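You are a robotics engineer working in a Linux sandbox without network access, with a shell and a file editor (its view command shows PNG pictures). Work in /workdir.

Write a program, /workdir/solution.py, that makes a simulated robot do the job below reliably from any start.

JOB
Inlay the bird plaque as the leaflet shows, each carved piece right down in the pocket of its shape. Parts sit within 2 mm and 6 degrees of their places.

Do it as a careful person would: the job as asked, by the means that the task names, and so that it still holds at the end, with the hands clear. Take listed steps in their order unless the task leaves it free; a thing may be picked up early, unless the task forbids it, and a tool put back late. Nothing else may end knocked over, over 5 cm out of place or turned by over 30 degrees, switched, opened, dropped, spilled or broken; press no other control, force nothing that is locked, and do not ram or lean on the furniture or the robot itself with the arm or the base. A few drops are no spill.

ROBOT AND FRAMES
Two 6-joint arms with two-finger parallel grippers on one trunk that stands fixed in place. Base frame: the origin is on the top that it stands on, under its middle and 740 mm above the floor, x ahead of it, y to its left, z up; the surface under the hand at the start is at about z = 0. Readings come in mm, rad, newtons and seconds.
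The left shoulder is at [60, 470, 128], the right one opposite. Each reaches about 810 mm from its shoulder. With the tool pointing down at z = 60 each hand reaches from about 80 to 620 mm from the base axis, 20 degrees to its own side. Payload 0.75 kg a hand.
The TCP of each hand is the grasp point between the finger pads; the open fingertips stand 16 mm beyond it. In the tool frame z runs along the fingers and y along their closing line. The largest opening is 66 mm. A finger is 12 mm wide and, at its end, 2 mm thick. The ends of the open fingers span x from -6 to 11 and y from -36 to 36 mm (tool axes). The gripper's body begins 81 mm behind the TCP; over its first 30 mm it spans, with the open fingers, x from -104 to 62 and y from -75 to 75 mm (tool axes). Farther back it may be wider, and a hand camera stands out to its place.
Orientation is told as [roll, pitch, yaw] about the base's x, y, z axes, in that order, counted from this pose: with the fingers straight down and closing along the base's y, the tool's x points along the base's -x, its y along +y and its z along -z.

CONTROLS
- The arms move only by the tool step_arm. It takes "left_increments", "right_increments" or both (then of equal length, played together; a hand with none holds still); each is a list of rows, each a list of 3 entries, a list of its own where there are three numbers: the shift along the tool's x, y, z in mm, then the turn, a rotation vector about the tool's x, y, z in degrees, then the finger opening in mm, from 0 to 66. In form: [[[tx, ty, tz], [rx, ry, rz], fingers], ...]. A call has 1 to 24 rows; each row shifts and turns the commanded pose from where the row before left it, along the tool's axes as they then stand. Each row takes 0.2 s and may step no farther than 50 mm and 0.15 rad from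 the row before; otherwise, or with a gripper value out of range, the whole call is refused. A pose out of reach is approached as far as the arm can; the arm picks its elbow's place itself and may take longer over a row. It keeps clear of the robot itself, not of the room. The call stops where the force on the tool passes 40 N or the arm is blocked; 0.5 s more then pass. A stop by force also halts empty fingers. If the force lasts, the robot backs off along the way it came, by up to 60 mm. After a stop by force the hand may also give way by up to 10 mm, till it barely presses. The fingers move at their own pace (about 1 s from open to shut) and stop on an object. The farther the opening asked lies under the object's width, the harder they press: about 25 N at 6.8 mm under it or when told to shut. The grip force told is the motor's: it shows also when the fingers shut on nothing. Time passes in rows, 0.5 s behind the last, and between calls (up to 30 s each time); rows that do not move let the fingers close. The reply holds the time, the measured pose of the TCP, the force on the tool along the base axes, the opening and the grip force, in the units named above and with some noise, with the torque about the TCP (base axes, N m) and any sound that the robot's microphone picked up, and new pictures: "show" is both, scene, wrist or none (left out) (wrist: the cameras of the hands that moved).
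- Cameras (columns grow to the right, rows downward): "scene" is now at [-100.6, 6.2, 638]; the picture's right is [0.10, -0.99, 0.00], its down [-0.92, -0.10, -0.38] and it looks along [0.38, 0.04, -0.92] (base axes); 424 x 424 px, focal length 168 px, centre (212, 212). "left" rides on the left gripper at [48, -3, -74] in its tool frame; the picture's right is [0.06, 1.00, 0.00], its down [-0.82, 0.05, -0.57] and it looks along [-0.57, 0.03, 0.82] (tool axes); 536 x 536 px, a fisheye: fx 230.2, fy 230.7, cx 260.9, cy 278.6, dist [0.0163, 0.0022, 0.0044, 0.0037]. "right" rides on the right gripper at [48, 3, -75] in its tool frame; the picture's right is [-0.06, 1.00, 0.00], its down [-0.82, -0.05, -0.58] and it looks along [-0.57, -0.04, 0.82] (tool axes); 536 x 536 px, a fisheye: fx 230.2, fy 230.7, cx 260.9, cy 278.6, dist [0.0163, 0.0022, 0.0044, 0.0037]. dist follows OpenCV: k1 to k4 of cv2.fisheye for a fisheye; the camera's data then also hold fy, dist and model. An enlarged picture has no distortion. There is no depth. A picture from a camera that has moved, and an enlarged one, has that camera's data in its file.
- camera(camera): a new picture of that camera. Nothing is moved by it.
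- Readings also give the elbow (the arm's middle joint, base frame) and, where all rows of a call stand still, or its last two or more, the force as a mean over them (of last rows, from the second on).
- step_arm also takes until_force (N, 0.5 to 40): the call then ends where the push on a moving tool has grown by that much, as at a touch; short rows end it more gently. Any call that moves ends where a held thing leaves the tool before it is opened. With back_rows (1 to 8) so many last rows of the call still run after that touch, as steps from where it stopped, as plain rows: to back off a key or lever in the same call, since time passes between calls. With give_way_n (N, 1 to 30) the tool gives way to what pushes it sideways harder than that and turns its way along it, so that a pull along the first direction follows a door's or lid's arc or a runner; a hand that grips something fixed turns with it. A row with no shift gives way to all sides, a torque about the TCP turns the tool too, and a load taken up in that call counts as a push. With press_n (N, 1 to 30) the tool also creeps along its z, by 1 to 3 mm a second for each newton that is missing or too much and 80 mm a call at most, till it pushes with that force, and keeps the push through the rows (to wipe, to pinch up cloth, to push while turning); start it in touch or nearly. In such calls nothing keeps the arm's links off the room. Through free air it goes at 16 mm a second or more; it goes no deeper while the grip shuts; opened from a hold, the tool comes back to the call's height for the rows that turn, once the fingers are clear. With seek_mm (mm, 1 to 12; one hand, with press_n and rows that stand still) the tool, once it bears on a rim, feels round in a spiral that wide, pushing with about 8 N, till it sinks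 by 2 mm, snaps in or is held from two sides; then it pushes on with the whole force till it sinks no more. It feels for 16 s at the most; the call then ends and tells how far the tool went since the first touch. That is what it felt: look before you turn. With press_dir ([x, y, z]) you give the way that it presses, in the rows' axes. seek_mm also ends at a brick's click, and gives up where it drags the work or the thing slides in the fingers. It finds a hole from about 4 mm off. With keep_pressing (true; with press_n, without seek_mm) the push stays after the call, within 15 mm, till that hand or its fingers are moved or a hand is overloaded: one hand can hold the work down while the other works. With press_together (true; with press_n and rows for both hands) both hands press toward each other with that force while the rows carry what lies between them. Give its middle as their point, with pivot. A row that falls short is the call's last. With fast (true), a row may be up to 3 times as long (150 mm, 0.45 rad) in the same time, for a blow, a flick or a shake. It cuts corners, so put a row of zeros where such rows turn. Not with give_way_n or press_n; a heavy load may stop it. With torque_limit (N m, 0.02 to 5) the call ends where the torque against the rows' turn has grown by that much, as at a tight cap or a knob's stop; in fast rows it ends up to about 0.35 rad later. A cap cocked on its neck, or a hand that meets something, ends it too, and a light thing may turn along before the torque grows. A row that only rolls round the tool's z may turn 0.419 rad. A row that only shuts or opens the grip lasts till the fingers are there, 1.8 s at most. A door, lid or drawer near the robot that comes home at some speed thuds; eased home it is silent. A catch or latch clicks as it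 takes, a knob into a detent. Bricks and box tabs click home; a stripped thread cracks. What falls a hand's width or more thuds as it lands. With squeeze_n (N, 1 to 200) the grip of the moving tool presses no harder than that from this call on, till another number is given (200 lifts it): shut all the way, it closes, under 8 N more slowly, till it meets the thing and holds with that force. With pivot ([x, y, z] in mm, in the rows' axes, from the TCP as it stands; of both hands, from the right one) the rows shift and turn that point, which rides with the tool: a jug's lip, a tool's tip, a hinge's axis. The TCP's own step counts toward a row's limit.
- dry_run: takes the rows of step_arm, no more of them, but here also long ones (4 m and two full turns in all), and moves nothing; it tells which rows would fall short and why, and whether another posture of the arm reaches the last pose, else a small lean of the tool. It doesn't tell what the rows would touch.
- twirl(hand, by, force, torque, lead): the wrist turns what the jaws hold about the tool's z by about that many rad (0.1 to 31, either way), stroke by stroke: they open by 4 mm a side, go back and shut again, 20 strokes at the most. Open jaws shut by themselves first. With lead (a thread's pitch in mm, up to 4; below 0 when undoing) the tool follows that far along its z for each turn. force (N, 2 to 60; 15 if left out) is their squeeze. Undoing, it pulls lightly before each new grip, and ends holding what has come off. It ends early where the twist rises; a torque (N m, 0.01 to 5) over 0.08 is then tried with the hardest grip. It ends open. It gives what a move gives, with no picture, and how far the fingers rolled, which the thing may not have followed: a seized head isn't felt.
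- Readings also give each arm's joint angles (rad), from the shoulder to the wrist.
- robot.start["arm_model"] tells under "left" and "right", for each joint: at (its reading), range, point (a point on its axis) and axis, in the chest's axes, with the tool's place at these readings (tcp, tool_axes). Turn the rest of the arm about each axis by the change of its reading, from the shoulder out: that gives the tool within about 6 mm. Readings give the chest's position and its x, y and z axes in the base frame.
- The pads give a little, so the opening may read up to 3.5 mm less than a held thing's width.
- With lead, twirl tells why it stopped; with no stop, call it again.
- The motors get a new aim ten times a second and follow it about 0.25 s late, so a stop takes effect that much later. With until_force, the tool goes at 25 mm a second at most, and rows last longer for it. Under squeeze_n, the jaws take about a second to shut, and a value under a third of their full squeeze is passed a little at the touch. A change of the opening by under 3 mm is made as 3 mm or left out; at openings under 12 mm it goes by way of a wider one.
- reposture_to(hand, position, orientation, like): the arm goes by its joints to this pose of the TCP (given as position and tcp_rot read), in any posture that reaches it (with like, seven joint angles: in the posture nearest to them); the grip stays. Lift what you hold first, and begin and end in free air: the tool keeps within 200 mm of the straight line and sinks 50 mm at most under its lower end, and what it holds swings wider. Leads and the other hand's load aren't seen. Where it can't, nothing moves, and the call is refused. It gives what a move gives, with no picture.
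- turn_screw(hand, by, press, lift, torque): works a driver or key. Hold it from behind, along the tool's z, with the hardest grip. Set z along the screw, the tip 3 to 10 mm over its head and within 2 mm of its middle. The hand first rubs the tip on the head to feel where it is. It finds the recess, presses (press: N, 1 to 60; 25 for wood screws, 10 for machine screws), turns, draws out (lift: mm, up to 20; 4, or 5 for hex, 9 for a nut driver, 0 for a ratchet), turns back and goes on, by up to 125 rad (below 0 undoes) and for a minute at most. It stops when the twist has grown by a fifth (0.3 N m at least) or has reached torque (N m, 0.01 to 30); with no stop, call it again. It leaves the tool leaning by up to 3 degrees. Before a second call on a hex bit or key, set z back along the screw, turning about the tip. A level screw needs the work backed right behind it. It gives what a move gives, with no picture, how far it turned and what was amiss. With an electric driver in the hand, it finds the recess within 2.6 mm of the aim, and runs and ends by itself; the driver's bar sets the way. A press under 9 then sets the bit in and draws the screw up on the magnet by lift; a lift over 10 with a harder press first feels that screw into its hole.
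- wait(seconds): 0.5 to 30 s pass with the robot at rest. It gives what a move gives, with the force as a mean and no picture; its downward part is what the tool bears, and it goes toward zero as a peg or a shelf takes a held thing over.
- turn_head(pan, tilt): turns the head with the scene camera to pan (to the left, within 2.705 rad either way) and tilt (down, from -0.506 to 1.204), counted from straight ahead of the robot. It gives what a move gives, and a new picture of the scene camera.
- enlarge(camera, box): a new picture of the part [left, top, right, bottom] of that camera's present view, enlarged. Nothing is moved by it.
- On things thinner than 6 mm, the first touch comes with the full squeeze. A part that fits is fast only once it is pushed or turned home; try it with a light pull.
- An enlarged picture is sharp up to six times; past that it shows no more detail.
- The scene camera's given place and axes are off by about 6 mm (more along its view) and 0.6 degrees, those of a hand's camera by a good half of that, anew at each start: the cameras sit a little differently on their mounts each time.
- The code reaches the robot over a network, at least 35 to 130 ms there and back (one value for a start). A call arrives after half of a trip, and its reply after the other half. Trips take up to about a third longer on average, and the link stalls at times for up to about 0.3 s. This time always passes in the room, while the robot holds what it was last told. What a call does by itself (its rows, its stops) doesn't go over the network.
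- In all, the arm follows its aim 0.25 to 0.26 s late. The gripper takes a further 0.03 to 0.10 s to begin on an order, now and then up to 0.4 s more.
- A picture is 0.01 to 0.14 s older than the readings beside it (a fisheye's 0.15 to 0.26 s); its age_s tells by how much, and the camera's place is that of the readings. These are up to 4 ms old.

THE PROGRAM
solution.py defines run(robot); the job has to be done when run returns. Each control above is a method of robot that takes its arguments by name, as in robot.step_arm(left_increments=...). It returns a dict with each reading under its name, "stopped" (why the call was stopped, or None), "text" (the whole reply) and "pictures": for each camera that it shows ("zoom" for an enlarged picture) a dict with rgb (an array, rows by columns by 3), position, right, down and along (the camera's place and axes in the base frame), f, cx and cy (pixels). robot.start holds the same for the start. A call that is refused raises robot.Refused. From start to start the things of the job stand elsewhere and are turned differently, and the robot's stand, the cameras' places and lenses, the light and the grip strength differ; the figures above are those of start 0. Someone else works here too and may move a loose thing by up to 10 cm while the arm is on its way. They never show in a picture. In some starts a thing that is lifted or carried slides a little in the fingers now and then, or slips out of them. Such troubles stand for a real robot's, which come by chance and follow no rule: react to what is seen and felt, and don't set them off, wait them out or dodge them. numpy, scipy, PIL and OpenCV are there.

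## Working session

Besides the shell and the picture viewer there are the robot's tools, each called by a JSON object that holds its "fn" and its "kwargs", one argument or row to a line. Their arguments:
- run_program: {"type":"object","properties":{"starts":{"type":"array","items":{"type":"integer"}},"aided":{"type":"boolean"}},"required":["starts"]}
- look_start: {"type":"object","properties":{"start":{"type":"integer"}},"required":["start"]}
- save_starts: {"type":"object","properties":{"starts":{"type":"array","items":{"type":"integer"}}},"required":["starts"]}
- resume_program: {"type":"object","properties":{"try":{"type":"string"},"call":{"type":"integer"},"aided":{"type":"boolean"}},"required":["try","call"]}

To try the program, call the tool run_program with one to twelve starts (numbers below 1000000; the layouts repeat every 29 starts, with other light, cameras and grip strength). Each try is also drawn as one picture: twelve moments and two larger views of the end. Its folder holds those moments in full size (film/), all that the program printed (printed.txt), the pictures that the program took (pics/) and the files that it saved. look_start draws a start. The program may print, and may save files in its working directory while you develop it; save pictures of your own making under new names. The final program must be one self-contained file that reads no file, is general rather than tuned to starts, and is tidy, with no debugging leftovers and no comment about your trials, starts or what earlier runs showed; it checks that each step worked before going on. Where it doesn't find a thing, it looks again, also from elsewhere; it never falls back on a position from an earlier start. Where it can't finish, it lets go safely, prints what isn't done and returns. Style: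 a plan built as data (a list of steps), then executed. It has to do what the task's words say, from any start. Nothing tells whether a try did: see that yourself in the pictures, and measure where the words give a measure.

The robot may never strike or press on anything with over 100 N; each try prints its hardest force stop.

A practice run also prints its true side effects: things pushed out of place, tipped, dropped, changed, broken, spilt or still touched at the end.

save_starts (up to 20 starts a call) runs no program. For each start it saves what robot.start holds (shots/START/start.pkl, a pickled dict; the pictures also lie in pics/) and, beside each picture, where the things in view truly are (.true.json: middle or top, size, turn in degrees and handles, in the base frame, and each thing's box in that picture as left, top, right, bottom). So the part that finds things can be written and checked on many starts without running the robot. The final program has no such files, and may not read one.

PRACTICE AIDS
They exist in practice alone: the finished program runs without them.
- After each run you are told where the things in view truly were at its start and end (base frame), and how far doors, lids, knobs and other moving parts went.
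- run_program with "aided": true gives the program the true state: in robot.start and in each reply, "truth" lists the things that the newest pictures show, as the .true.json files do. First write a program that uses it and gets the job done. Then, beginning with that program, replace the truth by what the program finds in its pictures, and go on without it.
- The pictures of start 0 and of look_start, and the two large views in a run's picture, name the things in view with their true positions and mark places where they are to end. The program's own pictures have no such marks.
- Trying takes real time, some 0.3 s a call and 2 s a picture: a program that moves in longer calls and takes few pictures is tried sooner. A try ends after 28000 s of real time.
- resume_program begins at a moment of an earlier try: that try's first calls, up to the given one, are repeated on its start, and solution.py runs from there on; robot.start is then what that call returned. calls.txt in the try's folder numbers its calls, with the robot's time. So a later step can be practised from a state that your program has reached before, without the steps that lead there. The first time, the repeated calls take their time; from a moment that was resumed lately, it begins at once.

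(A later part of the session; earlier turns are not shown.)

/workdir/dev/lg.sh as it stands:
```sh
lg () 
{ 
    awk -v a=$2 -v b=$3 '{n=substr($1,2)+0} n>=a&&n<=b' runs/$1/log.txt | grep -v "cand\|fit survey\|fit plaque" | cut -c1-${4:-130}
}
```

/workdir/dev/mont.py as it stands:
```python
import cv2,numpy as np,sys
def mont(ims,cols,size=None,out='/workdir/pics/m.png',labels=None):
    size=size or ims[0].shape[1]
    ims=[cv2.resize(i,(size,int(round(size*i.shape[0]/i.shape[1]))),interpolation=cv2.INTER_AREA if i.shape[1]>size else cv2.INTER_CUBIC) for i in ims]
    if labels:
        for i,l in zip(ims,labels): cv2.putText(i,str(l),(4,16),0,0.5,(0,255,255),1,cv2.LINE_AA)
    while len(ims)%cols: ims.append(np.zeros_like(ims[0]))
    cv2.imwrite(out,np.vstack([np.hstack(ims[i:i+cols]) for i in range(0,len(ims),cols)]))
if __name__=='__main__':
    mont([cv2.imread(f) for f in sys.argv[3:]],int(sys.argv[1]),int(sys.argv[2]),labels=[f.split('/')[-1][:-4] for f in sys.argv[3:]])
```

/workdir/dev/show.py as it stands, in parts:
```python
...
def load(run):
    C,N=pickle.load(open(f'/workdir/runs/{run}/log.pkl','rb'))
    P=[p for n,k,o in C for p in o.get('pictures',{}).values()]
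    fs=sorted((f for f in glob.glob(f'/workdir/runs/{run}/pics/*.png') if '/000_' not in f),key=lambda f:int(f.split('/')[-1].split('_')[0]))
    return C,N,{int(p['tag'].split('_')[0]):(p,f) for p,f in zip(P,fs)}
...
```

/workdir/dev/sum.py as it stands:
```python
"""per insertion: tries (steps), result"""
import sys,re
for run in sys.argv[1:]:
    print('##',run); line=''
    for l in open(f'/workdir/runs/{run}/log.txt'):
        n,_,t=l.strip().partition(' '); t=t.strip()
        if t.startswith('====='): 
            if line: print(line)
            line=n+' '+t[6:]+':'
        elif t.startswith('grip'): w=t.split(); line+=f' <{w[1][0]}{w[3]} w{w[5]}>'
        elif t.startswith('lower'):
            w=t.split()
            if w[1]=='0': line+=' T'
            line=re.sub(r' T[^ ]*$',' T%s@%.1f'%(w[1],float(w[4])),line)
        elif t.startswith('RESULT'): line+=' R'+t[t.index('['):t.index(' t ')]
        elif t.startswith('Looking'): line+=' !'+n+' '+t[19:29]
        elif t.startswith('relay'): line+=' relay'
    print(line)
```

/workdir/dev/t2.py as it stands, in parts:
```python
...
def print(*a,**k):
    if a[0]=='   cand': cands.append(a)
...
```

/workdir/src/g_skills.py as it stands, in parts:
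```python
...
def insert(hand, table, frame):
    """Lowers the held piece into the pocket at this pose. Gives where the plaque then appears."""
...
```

```bash
cd /workdir; cp final_v1.py solution.py; source dev/lg.sh; lg 026_start115 230 560 210
```

```text
#236   fit refit long leaf 236_zoom 0.91 110
#236 RESULT left long leaf [0.29 -0.11 -0.51 | 0.1 -0.1 0.1] 0.91 t 250.2
#236 ===== upper long leaf
#236  grip right 0.1 0 width 21 at [ 399. -349.    6.] long leaf 0
#238   fit search long leaf 238_zoom 0.88 106
#238   rests 0 -> 0 [0.88, 0.7, 0, 0, 0, 0, 0, 0, 0, 0] tilt 2
#238   seen long leaf [-4.44 1.58 0.97 | -0.2 1.8 0.1]
#241   fit refit long leaf 241_zoom 0.97 119
#241   over grip [-0.62 0.31 0.26 | -0.0 -0.1 -0.3]
#244   at grip [-0.22 0.48 0.58 | -0.1 0.0 0.1]
#247   fit refit long leaf 247_zoom 0.82 83
#247   held long leaf 0.82 moved [-0.22 0.15 0.57 | 0.3 -0.3 0.1] width 19.1 20.6
#249   fit refit long leaf 249_zoom 0.91 101
#249   held long leaf 0.91 moved [0.07 -0.02 0.13 | 0.0 0.3 -0.1] width 19.1 20.6
#250   plaque seen [0.73 0.67 0.85 | -0.2 -0.5 0.0]
#252 STOP right stopped in row 1 (right hand): the held thing left the tool; the commanded pose is now the measured one [-4.  0.  1.]
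#252 Looking again: the hand was stopped with the long leaf.
#257 survey (array([344.,  19.]), -96) [array([361., 299.]), array([ 350., -269.])] [('berry', 0, [262.0, 212.0, 6.0], 0.76), ('berry', 0, [227.0, 379.0, 6.0], 0.62), ('short leaf', 0, [294.0, -348.0, 6.0], 0.5
#257 survey (array([344.,  19.]), -96) [array([361., 299.]), array([ 350., -269.])] [('berry', 0, [262.0, 212.0, 6.0], 0.76), ('berry', 0, [227.0, 379.0, 6.0], 0.62), ('short leaf', 0, [294.0, -348.0, 6.0], 0.5
#257  grip right 2.9 0 width 21 at [ 400. -273.    6.] long leaf 0
#259   fit search long leaf 259_zoom 0.91 133
#259   rests 0 -> 0 [0.91, 0.68, 0, 0, 0, 0, 0, 0, 0, 0] tilt 1
#259   seen long leaf [-1.29 3.46 0.55 | 0.4 -1.4 0.2]
#263   fit refit long leaf 263_zoom 0.86 132
#263   over grip [-0.63 -1.42 1.03 | 0.1 0.1 -0.4]
#269   at grip [0.51 0.86 -0.47 | -0.1 -0.0 0.1]
#272   fit refit long leaf 272_zoom 0.89 116
#272   held long leaf 0.89 moved [-0.33 0.27 0.05 | 0.4 0.2 -1.7] width 19.9 21.5
#274   fit refit long leaf 274_zoom 0.79 101
#274   held long leaf 0.79 moved [0.15 -0.01 0.16 | 0.1 -0.4 -0.1] width 19.9 21.5
#275   plaque seen [1.04 0.82 0.81 | -0.6 -0.3 0.1]
#280 Looking again: the hand was stopped with the long leaf.
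#290   set down [2.74 -0.60 -1.23 | 0.2 0.5 -0.0]
#300 survey (array([344.,  19.]), -96) [array([361., 299.]), array([ 350., -269.])] [('berry', 0, [262.0, 212.0, 6.0], 0.76), ('berry', 0, [227.0, 379.0, 6.0], 0.62), ('short leaf', 0, [294.0, -348.0, 6.0], 0.5
#300 survey (array([344.,  19.]), -96) [array([361., 299.]), array([ 350., -269.])] [('berry', 0, [262.0, 212.0, 6.0], 0.76), ('berry', 0, [227.0, 379.0, 6.0], 0.62), ('short leaf', 0, [294.0, -348.0, 6.0], 0.5
#300  grip right 8.8 0 width 17 at [397. -50.  24.] long leaf 4
#302   fit search long leaf 302_zoom 0.69 125
#302   rests 4 -> 2 [0.56, 0.61, 0.69, 0, 0.59, 0, 0, 0, 0, 0] tilt 6
#302   seen long leaf [39.49 0.23 7.68 | -0.3 -6.6 -68.9]
#302  grip right 9.1 10 width 17 at [432. -67.  32.] long leaf 2
#304   fit search long leaf 304_zoom 0.78 130
#304   rests 2 -> 2 [0.63, 0, 0.78, 0.7, 0, 0.68, 0, 0, 0, 0] tilt 9
#304   seen long leaf [2.13 -0.07 -7.80 | 6.8 5.6 0.4]
#310   fit refit long leaf 310_zoom 0.71 130
#310   over grip [-5.35 -3.44 -3.09 | -6.5 11.2 1.7]
#314 Looking again: the hand was stopped at the long leaf.
#319 survey (array([344.,  19.]), -96) [array([361., 299.]), array([ 350., -269.])] [('berry', 0, [262.0, 212.0, 6.0], 0.76), ('berry', 0, [227.0, 379.0, 6.0], 0.62), ('short leaf', 0, [294.0, -348.0, 6.0], 0.5
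#319 survey (array([344.,  19.]), -96) [array([361., 299.]), array([ 350., -269.])] [('berry', 0, [262.0, 212.0, 6.0], 0.76), ('berry', 0, [227.0, 379.0, 6.0], 0.62), ('short leaf', 0, [294.0, -348.0, 6.0], 0.5
#319  grip right 8.7 0 width 17 at [390. -44.  24.] long leaf 5
#321   fit search long leaf 321_zoom 0.65 105
#321 Looking again: the long leaf is not where it was.
#326 survey (array([344.,  19.]), -96) [array([361., 299.]), array([ 350., -269.])] [('berry', 0, [262.0, 212.0, 6.0], 0.76), ('berry', 0, [227.0, 379.0, 6.0], 0.62), ('short leaf', 0, [294.0, -348.0, 6.0], 0.5
#326 survey (array([344.,  19.]), -96) [array([361., 299.]), array([ 350., -269.])] [('berry', 0, [262.0, 212.0, 6.0], 0.76), ('berry', 0, [227.0, 379.0, 6.0], 0.62), ('short leaf', 0, [294.0, -348.0, 6.0], 0.5
#326  grip right 8.9 0 width 17 at [390. -44.  24.] long leaf 5
#328   fit search long leaf 328_zoom 0.78 71
#328   rests 5 -> 4 [0.49, 0, 0.76, 0.76, 0.78, 0.75, 0, 0, 0, 0] tilt 14
#328   seen long leaf [0.63 1.35 9.56 | -7.4 11.8 9.1]
#328  grip right 9.0 0 width 17 at [392. -44.  34.] long leaf 4
#331   fit search long leaf 331_zoom 0.71 95
#331   rests 4 -> 5 [0.46, 0, 0.74, 0.69, 0.73, 0.71, 0, 0, 0, 0] tilt 8
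#331   seen long leaf [3.34 -0.93 3.55 | -0.1 -16.5 -1.5]
#331  grip right 8.9 0 width 17 at [394. -47.  36.] long leaf 5
#334   fit search long leaf 334_zoom 0.78 69
#334   rests 5 -> 4 [0.45, 0, 0.75, 0, 0.78, 0.67, 0, 0, 0, 0] tilt 15
#334   seen long leaf [-3.50 -0.79 -1.23 | -5.8 13.3 0.8]
#334  grip right 8.9 0 width 17 at [391. -44.  35.] long leaf 4
#337   fit search long leaf 337_zoom 0.74 67
#337   rests 4 -> 4 [0.45, 0, 0.67, 0.66, 0.74, 0.68, 0, 0, 0, 0] tilt 8
#337   seen long leaf [5.59 -0.90 3.66 | -26.8 1.3 174.4]
#337 Looking again: it is not clear how the long leaf lies.
#342 survey (array([344.,  19.]), -96) [array([361., 299.]), array([ 350., -269.])] [('berry', 0, [262.0, 212.0, 6.0], 0.76), ('berry', 0, [227.0, 379.0, 6.0], 0.62), ('short leaf', 0, [294.0, -348.0, 6.0], 0.5
#342 survey (array([344.,  19.]), -96) [array([361., 299.]), array([ 350., -269.])] [('berry', 0, [262.0, 212.0, 6.0], 0.76), ('berry', 0, [227.0, 379.0, 6.0], 0.62), ('short leaf', 0, [294.0, -348.0, 6.0], 0.5
#342  grip right 8.9 0 width 17 at [390. -44.  24.] long leaf 5
#344   fit search long leaf 344_zoom 0.80 72
#344   rests 5 -> 4 [0.45, 0, 0.75, 0, 0.8, 0.72, 0, 0, 0, 0] tilt 13
#344   seen long leaf [0.55 0.50 9.58 | -7.6 11.1 8.8]
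#344  grip right 9.1 0 width 17 at [391. -45.  34.] long leaf 4
#347   fit search long leaf 347_zoom 0.70 65
#347   rests 4 -> 3 [0.48, 0, 0.69, 0.7, 0.69, 0.65, 0, 0, 0, 0] tilt 9
#347   seen long leaf [5.09 0.08 5.50 | 1.8 -19.5 -1.9]
#347  grip right 8.7 0 width 17 at [394. -48.  38.] long leaf 3
#349   fit search long leaf 349_zoom 0.69 71
#349   rests 3 -> 3 [0.45, 0, 0, 0.69, 0.68, 0.68, 0, 0, 0, 0] tilt 4
#349   seen long leaf [4.08 -0.76 3.83 | -1.3 -3.8 -0.0]
#351   fit refit long leaf 351_zoom 0.55 94
#351 Looking again: the long leaf is not where it was.
#356 survey (array([344.,  19.]), -96) [array([361., 299.]), array([ 350., -269.])] [('berry', 0, [262.0, 212.0, 6.0], 0.76), ('berry', 0, [227.0, 379.0, 6.0], 0.62), ('short leaf', 0, [294.0, -348.0, 6.0], 0.5
#356 survey (array([344.,  19.]), -96) [array([361., 299.]), array([ 350., -269.])] [('berry', 0, [262.0, 212.0, 6.0], 0.76), ('berry', 0, [227.0, 379.0, 6.0], 0.62), ('short leaf', 0, [294.0, -348.0, 6.0], 0.5
#356  grip right 8.9 0 width 17 at [390. -44.  24.] long leaf 5
#358   fit search long leaf 358_zoom 0.77 70
#358   rests 5 -> 4 [0.44, 0, 0.75, 0.77, 0.77, 0.75, 0, 0, 0, 0] tilt 13
#358   seen long leaf [0.25 0.79 10.32 | -7.6 10.7 9.5]
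#358  grip right 9.1 0 width 17 at [391. -44.  34.] long leaf 4
#361   fit search long leaf 361_zoom 0.72 75
#361   rests 4 -> 3 [0.46, 0, 0.71, 0.72, 0.7, 0.67, 0, 0, 0, 0] tilt 7
#361   seen long leaf [7.75 -0.40 4.16 | -0.0 -8.6 -2.4]
#361  grip right 8.9 0 width 17 at [396. -51.  37.] long leaf 3
#364   fit search long leaf 364_zoom 0.75 67
#364   rests 3 -> 4 [0.46, 0, 0.69, 0.73, 0.75, 0.66, 0, 0, 0, 0] tilt 15
#364   seen long leaf [-8.39 -1.06 -2.19 | -6.0 14.0 1.8]
#364  grip right 8.9 0 width 17 at [392. -44.  35.] long leaf 4
#367   fit search long leaf 367_zoom 0.70 71
#367   rests 4 -> 3 [0.48, 0, 0.72, 0.7, 0.71, 0.68, 0, 0, 0, 0] tilt 6
#367   seen long leaf [8.27 -1.04 6.18 | 0.0 -12.5 -2.0]
#367 Looking again: it is not clear how the long leaf lies.
#372 survey (array([344.,  19.]), -96) [array([361., 299.]), array([ 350., -269.])] [('berry', 0, [262.0, 212.0, 6.0], 0.76), ('berry', 0, [227.0, 379.0, 6.0], 0.62), ('short leaf', 0, [294.0, -348.0, 6.0], 0.5
#372 survey (array([344.,  19.]), -96) [array([361., 299.]), array([ 350., -269.])] [('berry', 0, [262.0, 212.0, 6.0], 0.76), ('berry', 0, [227.0, 379.0, 6.0], 0.62), ('short leaf', 0, [294.0, -348.0, 6.0], 0.5
#372  grip right 8.9 0 width 17 at [390. -44.  24.] long leaf 5
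#374   fit search long leaf 374_zoom 0.80 72
#374   rests 5 -> 4 [0.43, 0, 0.71, 0.78, 0.8, 0.71, 0, 0, 0, 0] tilt 13
#374   seen long leaf [0.41 0.89 9.11 | -7.5 10.2 9.3]
#374  grip right 9.1 0 width 17 at [391. -44.  33.] long leaf 4
#377   fit search long leaf 377_zoom 0.77 72
#377   rests 4 -> 3 [0.42, 0, 0.71, 0.77, 0.76, 0.66, 0, 0, 0, 0] tilt 10
#377   seen long leaf [4.74 -0.76 4.96 | -0.5 -18.1 -2.9]
#377  grip right 8.9 0 width 17 at [394. -47.  37.] long leaf 3
#380   fit search long leaf 380_zoom 0.81 71
#380   rests 3 -> 4 [0.51, 0, 0.75, 0.74, 0.81, 0.68, 0, 0, 0, 0] tilt 14
#380   seen long leaf [-4.15 -0.90 -2.75 | -5.9 12.5 1.5]
#380  grip right 8.9 0 width 17 at [391. -44.  34.] long leaf 4
#383   fit search long leaf 383_zoom 0.82 131
#383   rests 4 -> 4 [0.48, 0, 0, 0.73, 0.82, 0.68, 0, 0, 0, 0] tilt 17
#383   seen long leaf [6.91 -1.12 -8.36 | -8.3 -21.4 -0.2]
#383 Looking again: it is not clear how the long leaf lies.
#388 survey (array([344.,  19.]), -96) [array([361., 299.]), array([ 350., -269.])] [('berry', 0, [262.0, 212.0, 6.0], 0.76), ('berry', 0, [227.0, 379.0, 6.0], 0.62), ('short leaf', 0, [294.0, -348.0, 6.0], 0.5
#388 survey (array([344.,  19.]), -96) [array([361., 299.]), array([ 350., -269.])] [('berry', 0, [262.0, 212.0, 6.0], 0.76), ('berry', 0, [227.0, 379.0, 6.0], 0.62), ('short leaf', 0, [294.0, -348.0, 6.0], 0.5
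#388  grip right 0.1 10 width 21 at [ 404. -276.    6.] long leaf 0
#390   fit search long leaf 390_zoom 0.92 129
#390   rests 0 -> 0 [0.92, 0.74, 0, 0, 0, 0, 0, 0, 0, 0] tilt 0
#390   seen long leaf [-3.09 3.37 0.73 | -0.1 -0.2 -0.0]
#392   fit refit long leaf 392_zoom 0.87 132
#392   over grip [-0.03 1.11 -1.48 | -0.2 0.1 0.3]
#397   at grip [0.06 -0.02 -0.28 | 0.2 -0.0 0.0]
#400   fit refit long leaf 400_zoom 0.83 113
#400   held long leaf 0.83 moved [1.26 0.24 0.41 | 0.5 -2.0 0.2] width 19.1 20.6
#402   fit refit long leaf 402_zoom 0.83 112
#402   held long leaf 0.83 moved [-0.08 -0.11 0.07 | -0.7 0.7 -0.2] width 19.1 20.6
#403   plaque seen [-0.83 0.89 0.38 | 0.4 0.2 0.2]
#409 Looking again: the hand was stopped with the long leaf.
#419   set down [1.42 1.05 3.59 | -0.0 0.4 -0.1]
#429 survey (array([344.,  19.]), -96) [array([361., 299.]), array([ 350., -269.])] [('berry', 0, [262.0, 212.0, 6.0], 0.76), ('berry', 0, [227.0, 379.0, 6.0], 0.62), ('short leaf', 0, [295.0, -348.0, 6.0], 0.5
#429 survey (array([344.,  19.]), -96) [array([361., 299.]), array([ 350., -269.])] [('berry', 0, [262.0, 212.0, 6.0], 0.76), ('berry', 0, [227.0, 379.0, 6.0], 0.62), ('short leaf', 0, [295.0, -348.0, 6.0], 0.5
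#429  grip right 0.4 0 width 21 at [391. -48.  24.] long leaf 0
#431   fit search long leaf 431_zoom 0.50 55
#431 Looking again: the long leaf is not where it was.
#436 survey (array([344.,  19.]), -96) [array([361., 299.]), array([ 353., -269.])] [('berry', 0, [262.0, 212.0, 6.0], 0.76), ('berry', 0, [227.0, 379.0, 6.0], 0.62), ('short leaf', 0, [295.0, -348.0, 6.0], 0.5
#436 survey (array([344.,  19.]), -96) [array([361., 299.]), array([ 353., -269.])] [('berry', 0, [262.0, 212.0, 6.0], 0.76), ('berry', 0, [227.0, 379.0, 6.0], 0.62), ('short leaf', 0, [295.0, -348.0, 6.0], 0.5
#436  grip right 0.4 10 width 21 at [391. -46.  24.] long leaf 0
#438   fit search long leaf 438_zoom 0.52 74
#438 Looking again: the long leaf is not where it was.
#443 survey (array([344.,  19.]), -96) [array([361., 299.]), array([ 350., -269.])] [('berry', 0, [262.0, 212.0, 6.0], 0.76), ('berry', 0, [227.0, 379.0, 6.0], 0.62), ('short leaf', 0, [295.0, -348.0, 6.0], 0.5
#443 survey (array([344.,  19.]), -96) [array([361., 299.]), array([ 350., -269.])] [('berry', 0, [262.0, 212.0, 6.0], 0.76), ('berry', 0, [227.0, 379.0, 6.0], 0.62), ('short leaf', 0, [295.0, -348.0, 6.0], 0.5
#443  grip right 0.3 10 width 21 at [ 401. -274.    6.] long leaf 0
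#446   fit search long leaf 446_zoom 0.98 106
#446   rests 0 -> 0 [0.98, 0.72, 0, 0, 0, 0, 0, 0, 0, 0] tilt 1
#446   seen long leaf [-1.73 3.58 1.00 | 1.1 -0.4 -0.1]
#451   fit refit long leaf 451_zoom 0.94 102
#451   over grip [-0.14 0.16 0.54 | -0.2 0.0 0.0]
#453   at grip [-0.10 0.23 -0.85 | -0.0 -0.1 -0.1]
#456   fit refit long leaf 456_zoom 0.86 75
#456   held long leaf 0.86 moved [-0.22 0.15 0.03 | 0.2 -0.7 -0.1] width 19.1 20.6
#458   fit refit long leaf 458_zoom 0.89 77
#458   held long leaf 0.89 moved [0.01 -0.77 0.04 | -2.8 1.0 0.1] width 19.1 20.6
#459   plaque seen [0.63 0.72 0.74 | -0.4 -0.5 0.1]
#465   fit refit long leaf 465_zoom 0.84 75
#465   held long leaf 0.84 moved [-5.39 -0.07 3.95 | -0.7 24.7 0.8] width 19.1 20.6
#466   lower 0 [-0.47 3.85 22.18 | 0.2 24.3 1.0] astray 5.28 0
#467   lower 1 [2.42 1.80 18.75 | -0.3 3.3 0.2] astray 3.04 1
#468   lower 2 [3.25 1.07 17.92 | 0.0 -0.1 -0.2] astray 3.47 1
#470   lower 3 [4.82 0.72 16.71 | -0.1 0.0 -0.4] astray 4.95 1
#471 STOP lag right [-21.   1. -29.]
#471 Looking again: the hand was stopped with the long leaf.
#481   set down [-2.67 -0.76 2.13 | 0.2 -0.2 -0.4]
#492 survey (array([344.,  19.]), -96) [array([361., 299.]), array([ 353., -269.])] [('berry', 0, [262.0, 212.0, 6.0], 0.76), ('berry', 0, [227.0, 379.0, 6.0], 0.62), ('short leaf', 0, [295.0, -348.0, 6.0], 0.5
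#492 survey (array([344.,  19.]), -96) [array([361., 299.]), array([ 353., -269.])] [('berry', 0, [262.0, 212.0, 6.0], 0.76), ('berry', 0, [227.0, 379.0, 6.0], 0.62), ('short leaf', 0, [295.0, -348.0, 6.0], 0.5
#492  grip right 8.4 0 width 17 at [371. -48.  24.] long leaf 5
#494   fit search long leaf 494_zoom 0.84 95
#494   rests 5 -> 3 [0.49, 0.5, 0.6, 0.84, 0.67, 0.71, 0.68, 0.67, 0.63, 0.53] tilt 5
#494   seen long leaf [-2.36 0.56 8.81 | -8.5 0.3 177.0]
#494  grip right 8.6 0 width 17 at [372. -51.  33.] long leaf 3
#497   fit search long leaf 497_zoom 0.93 93
#497   rests 3 -> 4 [0.5, 0.53, 0.92, 0.92, 0.93, 0.93, 0.28, 0.4, 0.42, 0.4] tilt 2
#497   seen long leaf [-6.55 0.66 -2.72 | 0.4 1.6 1.3]
#497  grip right 8.4 0 width 17 at [370. -45.  30.] long leaf 4
#500   fit search long leaf 500_zoom 0.84 95
#500   rests 4 -> 3 [0.58, 0.57, 0.69, 0.84, 0.67, 0.75, 0.43, 0.67, 0.47, 0.53] tilt 4
#500   seen long leaf [5.40 -0.67 3.23 | 0.2 4.4 -1.6]
#500  grip right 8.6 0 width 17 at [372. -51.  33.] long leaf 3
#503   fit search long leaf 503_zoom 0.94 94
#503   rests 3 -> 4 [0.55, 0.54, 0.91, 0.93, 0.94, 0.92, 0.33, 0.41, 0.44, 0.35] tilt 2
#503   seen long leaf [-6.34 0.20 -2.72 | 0.3 1.7 1.7]
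#503 Looking again: it is not clear how the long leaf lies.
#508 survey (array([344.,  19.]), -96) [array([361., 299.]), array([ 353., -269.])] [('berry', 0, [262.0, 212.0, 6.0], 0.76), ('berry', 0, [227.0, 379.0, 6.0], 0.62), ('short leaf', 0, [295.0, -348.0, 6.0], 0.5
#508 survey (array([344.,  19.]), -96) [array([361., 299.]), array([ 353., -269.])] [('berry', 0, [262.0, 212.0, 6.0], 0.76), ('berry', 0, [227.0, 379.0, 6.0], 0.62), ('short leaf', 0, [295.0, -348.0, 6.0], 0.5
#508  grip right 8.4 0 width 17 at [371. -48.  24.] long leaf 5
#510   fit search long leaf 510_zoom 0.81 91
#510   rests 5 -> 2 [0.69, 0, 0.8, 0.81, 0, 0.79, 0, 0, 0, 0] tilt 10
#510   seen long leaf [0.67 -0.35 7.54 | -0.8 -9.7 -2.8]
#510  grip right 8.4 0 width 17 at [372. -48.  31.] long leaf 2
#512   fit search long leaf 512_zoom 0.83 90
#512   rests 2 -> 2 [0.75, 0, 0.83, 0.83, 0, 0.79, 0, 0, 0, 0] tilt 7
#512   seen long leaf [0.82 0.92 2.04 | 0.2 -7.2 -0.2]
#515   fit refit long leaf 515_zoom 0.70 86
#515   over grip [-0.45 0.93 -1.09 | -0.1 0.2 0.2]
#521   at grip [0.36 0.57 1.03 | -0.1 0.0 0.3]
#524   fit refit long leaf 524_zoom 0.71 87
#524   held long leaf 0.71 moved [1.25 -0.85 -4.67 | -1.5 -7.5 -0.2] width 17.2 17.0
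#524   tumble cost 60
#524  relay [140.   0.   0.]
#532   set down [1.17 0.30 -1.90 | -0.1 0.1 -0.6]
#537 ===== lower long leaf
#537  grip right -0.2 10 width 21 at [ 399. -274.    6.] long leaf 0
#540   fit search long leaf 540_zoom 0.83 107
#540   rests 0 -> 0 [0.83, 0.68, 0, 0, 0, 0, 0, 0, 0, 0] tilt 0
#540   seen long leaf [-1.46 3.45 0.45 | 0.2 -0.1 -0.2]
#543   fit refit long leaf 543_zoom 0.85 133
#543   over grip [1.03 -0.55 0.90 | 0.2 0.2 -0.1]
#545   at grip [0.39 -0.54 -0.41 | -0.1 0.0 -0.1]
#548   fit refit long leaf 548_zoom 0.83 116
#548   held long leaf 0.83 moved [-0.44 0.03 -0.24 | -0.3 1.1 0.3] width 19.1 20.6
#551   fit refit long leaf 551_zoom 0.83 103
#551   held long leaf 0.83 moved [1.84 0.35 0.10 | 0.2 0.1 -0.1] width 19.1 20.6
#552   plaque seen [0.60 0.10 0.14 | -0.1 -0.0 0.1]
#557   fit refit long leaf 557_zoom 0.91 112
#557   held long leaf 0.91 moved [0.03 0.03 0.08 | 0.0 -0.1 -0.1] width 19.1 20.6
#558   lower 0 [-0.45 0.30 13.56 | 0.3 -0.0 -0.2] astray 0.59 0
#559   lower 1 [0.27 -0.44 12.14 | -0.2 -0.2 -0.2] astray 0.59 1
#560   lower 2 [-0.09 0.33 8.75 | -0.1 -0.2 -0.1] astray 0.38 1
```

```bash
cd /workdir; python3 dev/sum.py 026_start89 026_start101 026_start108 026_start111 | cut -c1-170; source dev/lg.sh; lg 026_start89 235 270 200
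```

```text
## 026_start89
#0 left:
#19 right:
#33 body: <l0 w44> T5@0.3 R[-0.29 -0.19 -0.07 | -0.0 -0.1 -0.2] 1.0
#71 wing: <l10 w51> T12@-0.1 R[-0.42 0.37 -0.31 | -0.3 0.1 -0.1] 0.95
#115 tail: <l10 w18> T5@-0.1 R[-0.02 0.53 -0.38 | 0.5 -0.3 -0.0] 0.96
#152 branch: <l0 w15> T17@-0.1 R[-0.08 -0.20 -0.49 | -0.1 -0.9 0.1] 0.94
#206 left long leaf: <r20 w21> T7@0.7 R[-0.37 0.28 -0.01 | 0.2 -0.1 0.2] 0.9
#248 upper long leaf: <r10 w21> <r10 w21> !#252 long leaf  <r10 w21> <r10 w21> T7@0.1 R[-0.13 -0.32 0.08 | -0.1 0.2 -0.0] 0.94
#301 lower long leaf: <r10 w21> T9@5.2 T9@-0.2 R[0.94 -0.14 0.10 | 0.1 -0.7 -0.0] 0.93
#359 upper short leaf: <r30 w25> T9@-0.0 R[-0.31 0.03 -0.12 | -0.0 -0.2 0.3] 0.83
#404 right short leaf: <r0 w25> T4@-0.1 R[0.13 -0.81 -0.10 | -0.4 0.3 0.2] 0.92
#442 lower short leaf: <r10 w25> T17@0.0 R[-0.40 0.19 0.22 | -0.7 0.5 0.2] 0.97
#497 upper berry: <l20 w18> T3@0.6 R[-0.63 -0.38 0.49 | 0.1 -0.2 -0.0] 0.89
#533 lower berry: <l30 w18> T9@1.0 R[1.19 0.31 -0.16 | 0.1 -1.2 -0.0] 0.88
#579 True:
#585 body:
#585 wing:
#585 tail:
#585 branch:
#585 left long leaf:
#585 upper long leaf:
#585 lower long leaf:
#585 upper short leaf:
#585 right short leaf:
#585 lower short leaf:
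#585 upper berry:
#585 lower berry:
## 026_start101
#0 left:
#19 right:
#33 body: <l0 w44> T10@0.3 R[-0.25 0.00 0.16 | -0.0 0.1 -0.1] 0.98
#75 wing: <l10 w51> T7@-0.0 R[0.69 -0.06 -0.33 | -0.2 0.1 0.1] 0.96
#114 tail: <l0 w18> T6@-0.1 R[0.56 0.11 0.19 | -0.0 -0.5 -0.2] 0.94
#150 branch: <l10 w15> T14@0.6 R[0.42 -0.33 -0.10 | -0.1 -0.1 0.1] 0.92
#197 left long leaf: <r30 w21> T6@0.1 R[0.31 -0.01 -0.69 | 0.3 -0.0 -0.5] 0.88
#235 upper long leaf: <r20 w21> T4@-0.2 R[-0.50 -0.02 -0.02 | -0.2 -0.2 0.7] 0.93
#267 lower long leaf: <r0 w21> T3@0.3 R[-0.38 -0.23 0.00 | 0.5 -0.2 -0.1] 0.95
#300 upper short leaf: <r0 w25> relay <l0 w25> T18@0.5 R[-1.03 0.55 -0.94 | 0.8 -0.8 0.6] 0.99
#382 right short leaf: <r0 w25> T5@0.2 R[-0.09 0.02 -0.26 | -0.4 0.5 0.2] 0.91
#420 lower short leaf: <r20 w24> T4@0.0 R[-0.45 0.56 0.65 | 0.3 0.8 -0.9] 0.9
#454 upper berry: <l10 w18> T6@0.5 R[0.00 -0.61 0.25 | -0.1 -0.1 0.0] 0.93
#493 lower berry: <l10 w18> T15@0.5 R[0.30 -0.11 1.29 | -1.1 -0.6 -0.0] 0.96
#544 True:
#550 body:
#550 wing:
#550 tail:
#550 branch: <l0 w15> R[0.07 -0.35 0.05 | -0.7 -0.5 0.0] 0.91
#555 left long leaf:
#555 upper long leaf:
#555 lower long leaf:
#555 upper short leaf:
#555 right short leaf:
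#555 lower short leaf:
#555 upper berry:
#555 lower berry:
## 026_start108
#0 left:
#19 right:
#33 body: <l10 w44> T5@-0.2 R[0.10 -0.59 0.07 | 0.2 0.0 0.2] 0.98
#70 wing: <l0 w25> T4@-0.2 R[0.03 0.01 -0.00 | -1.0 0.4 -0.5] 0.88
#103 tail: <l0 w18> T12@0.6 R[-0.33 -0.42 0.03 | -0.1 -0.1 -0.1] 0.98
#146 branch: <l10 w15> T5@0.5 R[0.48 -0.41 0.47 | -1.1 -2.2 0.5] 0.9
#180 left long leaf: <r30 w21> T14@0.7 R[0.88 0.40 -0.03 | 1.6 -0.9 -0.2] 0.85
#228 upper long leaf: <r0 w21> T20@0.3 R[0.28 -0.23 0.47 | 0.6 -1.3 0.3] 0.82
#286 lower long leaf: <r0 w21> T4@-0.1 R[0.91 0.07 -0.06 | 1.7 -0.2 -0.2] 1.0
#323 upper short leaf: <r30 w25> T15@0.3 R[-0.18 -0.15 -0.04 | -0.1 -0.1 -0.4] 0.83
#373 right short leaf: <r0 w25> <r0 w25> T14@0.5 R[-0.04 0.18 0.49 | 0.8 -0.2 -0.7] 0.89
#426 lower short leaf: <r20 w24> T9@-0.1 R[-0.99 0.34 0.35 | 0.2 0.8 -0.9] 0.87
#470 upper berry: <l10 w18> T5@0.3 R[-0.14 -0.52 0.32 | 0.2 -0.5 -0.0] 0.89
#510 lower berry: <l10 w18> T14@0.5 R[-0.65 -0.18 0.93 | -0.9 0.9 0.0] 0.85
#558 True:
#564 body:
#564 wing:
#564 tail:
#564 branch:
#564 left long leaf:
#564 upper long leaf:
#564 lower long leaf:
#564 upper short leaf:
#564 right short leaf:
#564 lower short leaf:
#564 upper berry:
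#564 lower berry:
## 026_start111
#0 left:
#19 right:
#33 body: <l0 w44> T11@0.2 R[-0.44 0.14 -0.01 | 0.0 -0.4 -0.2] 1.0
#82 wing: <l10 w51> T14@0.3 R[0.11 0.60 -0.44 | -0.1 -0.0 0.4] 0.94
#133 tail: <l20 w18> T16@1.6 R[0.28 -0.36 -0.56 | -0.3 -0.0 0.5] 0.89
#181 branch: <l0 w15> T15@-0.2 R[-0.02 0.62 0.30 | 0.2 -0.4 0.0] 0.95
#231 left long leaf: <r10 w21> T6@-0.4 R[-0.60 0.17 -0.12 | -0.1 0.0 -0.0] 0.92
#268 upper long leaf: <r30 w21> T10@0.6 R[-0.57 -0.03 -0.03 | -0.2 -0.2 0.4] 0.88
#315 lower long leaf: <r10 w21> T2@0.2 R[-0.38 -0.87 0.00 | -0.6 -0.1 0.2] 0.91
#345 upper short leaf: <r20 w24> T8@-0.0 R[-0.24 -0.37 0.01 | -0.7 0.5 -1.3] 0.95
#385 right short leaf: <r20 w25> T0@0.1 R[-0.08 -0.53 -0.02 | -0.5 0.1 0.4] 0.89
#414 lower short leaf: <r0 w25> T11@1.1 R[-1.17 -0.32 -0.46 | 0.1 1.1 0.9] 0.82
#459 upper berry: <l0 w18> T7@0.4 R[0.20 0.32 0.66 | 0.1 0.1 0.0] 0.85
#500 lower berry: <l20 w18> T5@0.1 R[-0.34 0.00 0.42 | -0.5 -0.1 -0.0] 0.91
#534 True:
#540 body:
#540 wing:
#540 tail:
#540 branch:
#540 left long leaf:
#540 upper long leaf:
#540 lower long leaf:
#540 upper short leaf:
#540 right short leaf:
#540 lower short leaf:
#540 upper berry:
#540 lower berry:
#236   lower 3 [0.79 -0.06 7.47 | 0.1 -0.1 -0.2] astray 0.83 0
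#237   lower 4 [-0.17 -0.31 5.76 | -0.0 0.0 -0.1] astray 0.40 0
#238   lower 5 [-0.05 0.09 4.06 | -0.0 -0.0 -0.1] astray 0.14 1
#240   lower 6 [0.01 -0.18 4.06 | 0.0 -0.1 0.1] astray 0.21 1
#241   lower 7 [0.11 -0.21 0.65 | -0.1 0.0 0.0] astray 0.24 2
#248   fit refit long leaf 248_zoom 0.90 109
#248 RESULT left long leaf [-0.37 0.28 -0.01 | 0.2 -0.1 0.2] 0.9 t 273.9
#248 ===== upper long leaf
#248  grip right 0.8 10 width 21 at [ 396. -346.    6.] long leaf 0
#250   fit search long leaf 250_zoom 0.88 122
#250   rests 0 -> 0 [0.88, 0.71, 0, 0, 0, 0, 0, 0, 0, 0] tilt 1
#250   seen long leaf [-1.77 4.04 -1.47 | -0.7 0.7 -179.8]
#250  grip right 0.5 10 width 21 at [ 394. -349.    5.] long leaf 0
#252   fit search long leaf 252_zoom 0.44 54
#252 Looking again: the long leaf is not where it was.
#257 survey (array([343.,   7.]), -73) [array([343., 290.]), array([ 350., -272.])] [('berry', 0, [251.0, 202.0, 6.0], 0.75), ('berry', 0, [152.0, 338.0, 0.0], 0.74), ('short leaf', 0, [293.0, -347.0,
#257 survey (array([343.,   7.]), -73) [array([343., 290.]), array([ 350., -272.])] [('berry', 0, [251.0, 202.0, 6.0], 0.75), ('berry', 0, [152.0, 338.0, 0.0], 0.74), ('short leaf', 0, [293.0, -347.0,
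#257  grip right 0.9 10 width 21 at [ 394. -195.    6.] long leaf 0
#260   fit search long leaf 260_zoom 0.87 120
#260   rests 0 -> 0 [0.87, 0.66, 0, 0, 0, 0, 0, 0, 0, 0] tilt 2
#260   seen long leaf [2.11 1.75 -2.56 | -2.6 2.7 179.8]
#260  grip right 0.4 10 width 21 at [ 392. -197.    4.] long leaf 0
#263   fit search long leaf 263_zoom 0.95 132
#263   rests 0 -> 0 [0.95, 0.68, 0, 0, 0, 0, 0, 0, 0, 0] tilt 1
#263   seen long leaf [-0.03 0.53 1.96 | 0.4 0.9 0.1]
#268   fit refit long leaf 268_zoom 0.80 132
#268   over grip [0.64 -0.35 1.38 | -0.1 0.2 -0.2]
```

```bash
cd /workdir; python3 dev/show.py 4 380 026_start115 250p 256p 275p 302 304 310 321 328 331 431 494 524; python3 - <<'EOF'
import sys; sys.path.insert(0,'/workdir/dev')
import pickle, numpy as np
C,N=pickle.load(open('/workdir/runs/026_start115/log.pkl','rb'))
last=None
for i,(n,k,o) in enumerate(C,1):
    if 245<i<880 and o.get('truth'):
        L=[(np.round(x['centre']).astype(int).tolist(),round(x.get('tilt',0))) for x in o['truth'] if x['name']=='long leaf' and abs(x['centre'][1])<140 and not (abs(x['centre'][0]-367)<3 and abs(x['centre'][1]-89)<3)]
        if L and L!=last and (i<300 or i%3==0 or any(t>20 for _,t in L)): print(i,L)
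        if L: last=L
EOF
grep "survey (" runs/026_start115/log.txt | sed -n '3,6p' | cut -c1-20,300-700
```

```text
248 [([397, -45, 77], 1)]
251 [([404, -50, 32], 49)]
252 [([403, -51, 31], 52)]
273 [([398, -46, 77], 1), ([403, -51, 31], 52)]
276 [([399, -44, 57], 1), ([403, -51, 31], 52)]
277 [([398, -45, 54], 1), ([403, -51, 31], 53)]
278 [([398, -45, 54], 2), ([403, -51, 31], 53)]
279 [([399, -42, 52], 14), ([404, -51, 31], 49)]
280 [([397, -41, 51], 21), ([404, -51, 31], 51)]
281 [([403, -51, 32], 57)]
311 [([403, -51, 32], 58)]
312 [([404, -52, 33], 59)]
313 [([404, -52, 34], 56)]
314 [([408, -52, 38], 35)]
315 [([399, -48, 33], 77)]
316 [([392, -41, 33], 79)]
401 [([396, -47, 73], 2), ([392, -41, 33], 79)]
404 [([397, -43, 56], 1), ([392, -41, 33], 79)]
405 [([398, -43, 54], 1), ([392, -41, 33], 79)]
407 [([400, -44, 52], 11), ([393, -41, 32], 79)]
408 [([402, -45, 49], 25), ([393, -41, 32], 79)]
410 [([389, -42, 33], 69)]
457 [([394, -45, 74], 0), ([389, -42, 33], 69)]
460 [([400, -44, 55], 3), ([389, -42, 33], 69)]
462 [([404, -42, 53], 4), ([391, -41, 32], 62)]
463 [([403, -43, 49], 18), ([389, -41, 32], 71)]
464 [([403, -44, 48], 24), ([389, -41, 32], 72)]
465 [([403, -44, 48], 24), ([389, -41, 32], 73)]
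466 [([403, -44, 48], 25), ([388, -41, 32], 73)]
467 [([401, -45, 48], 24), ([387, -41, 33], 81)]
468 [([401, -45, 48], 25), ([386, -41, 33], 80)]
469 [([401, -46, 47], 26), ([386, -42, 33], 80)]
470 [([401, -46, 47], 27), ([386, -42, 33], 80)]
471 [([401, -46, 47], 27), ([385, -42, 33], 80)]
472 [([370, -43, 34], 90)]
522 [([370, -44, 34], 90)]
523 [([367, -46, 53], 89)]
525 [([140, 5, 44], 88)]
526 [([137, 6, 23], 88)]
527 [([136, 4, 18], 89)]
528 [([137, 5, 17], 88)]
529 [([137, 3, 12], 89)]
530 [([137, 3, 11], 89)]
531 [([137, 4, 11], 89)]
532 [([137, 5, 11], 90)]
533 [([134, 4, 10], 90)]
549 [([293, -43, 78], 1), ([134, 4, 10], 90)]
550 [([293, -43, 77], 1), ([134, 4, 10], 90)]
553 [([290, -44, 53], 1), ([134, 4, 10], 90)]
554 [([291, -44, 52], 1), ([134, 4, 10], 90)]
556 [([294, -42, 41], 0), ([134, 4, 10], 90)]
557 [([294, -42, 40], 0), ([134, 4, 10], 90)]
559 [([293, -42, 39], 1), ([134, 4, 10], 90)]
560 [([293, -42, 36], 1), ([134, 4, 10], 90)]
561 [([293, -42, 32], 1), ([134, 4, 10], 90)]
563 [([293, -42, 29], 1), ([134, 4, 10], 90)]
564 [([293, -42, 27], 1), ([134, 4, 10], 90)]
565 [([293, -42, 27], 0), ([134, 4, 10], 90)]
781 [([293, -42, 27], 0), ([134, 3, 30], 90)]
783 [([293, -42, 27], 0), ([133, 1, 44], 86)]
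784 [([293, -42, 27], 0), ([130, 1, 20], 86)]
785 [([293, -42, 27], 0), ([130, 0, 15], 87)]
786 [([293, -42, 27], 0), ([132, 1, 12], 87)]
788 [([293, -42, 27], 0), ([132, 1, 11], 87)]
789 [([293, -42, 27], 0), ([132, 2, 11], 87)]
790 [([293, -42, 27], 0), ([132, 2, 10], 90)]
810 [([293, -42, 27], 0), ([132, -2, 21], 91)]
837 [([293, -42, 27], 0), ([397, -47, 75], 1)]
840 [([293, -42, 27], 0), ([399, -45, 55], 2)]
843 [([293, -42, 27], 0), ([399, -43, 39], 2)]
846 [([293, -42, 27], 0), ([397, -44, 34], 1)]
852 [([293, -42, 27], 0), ([399, -44, 27], 0)]
#257 survey (array([ 0.55), ('short leaf', 0, [295.0, -195.0, 6.0], 0.5)] Counter({'long leaf': 1})
#257 survey (array([ 0.55), ('short leaf', 0, [295.0, -195.0, 6.0], 0.5), ('long leaf', 0, [403.0, -55.0, 24.0], 0.24)] Counter()
#300 survey (array([ 0.55), ('short leaf', 0, [295.0, -195.0, 6.0], 0.49)] Counter({'long leaf': 1})
#300 survey (array([ 0.55), ('short leaf', 0, [295.0, -195.0, 6.0], 0.49), ('long leaf', 4, [397.0, -50.0, 24.0], 0.25)] Counter()
```

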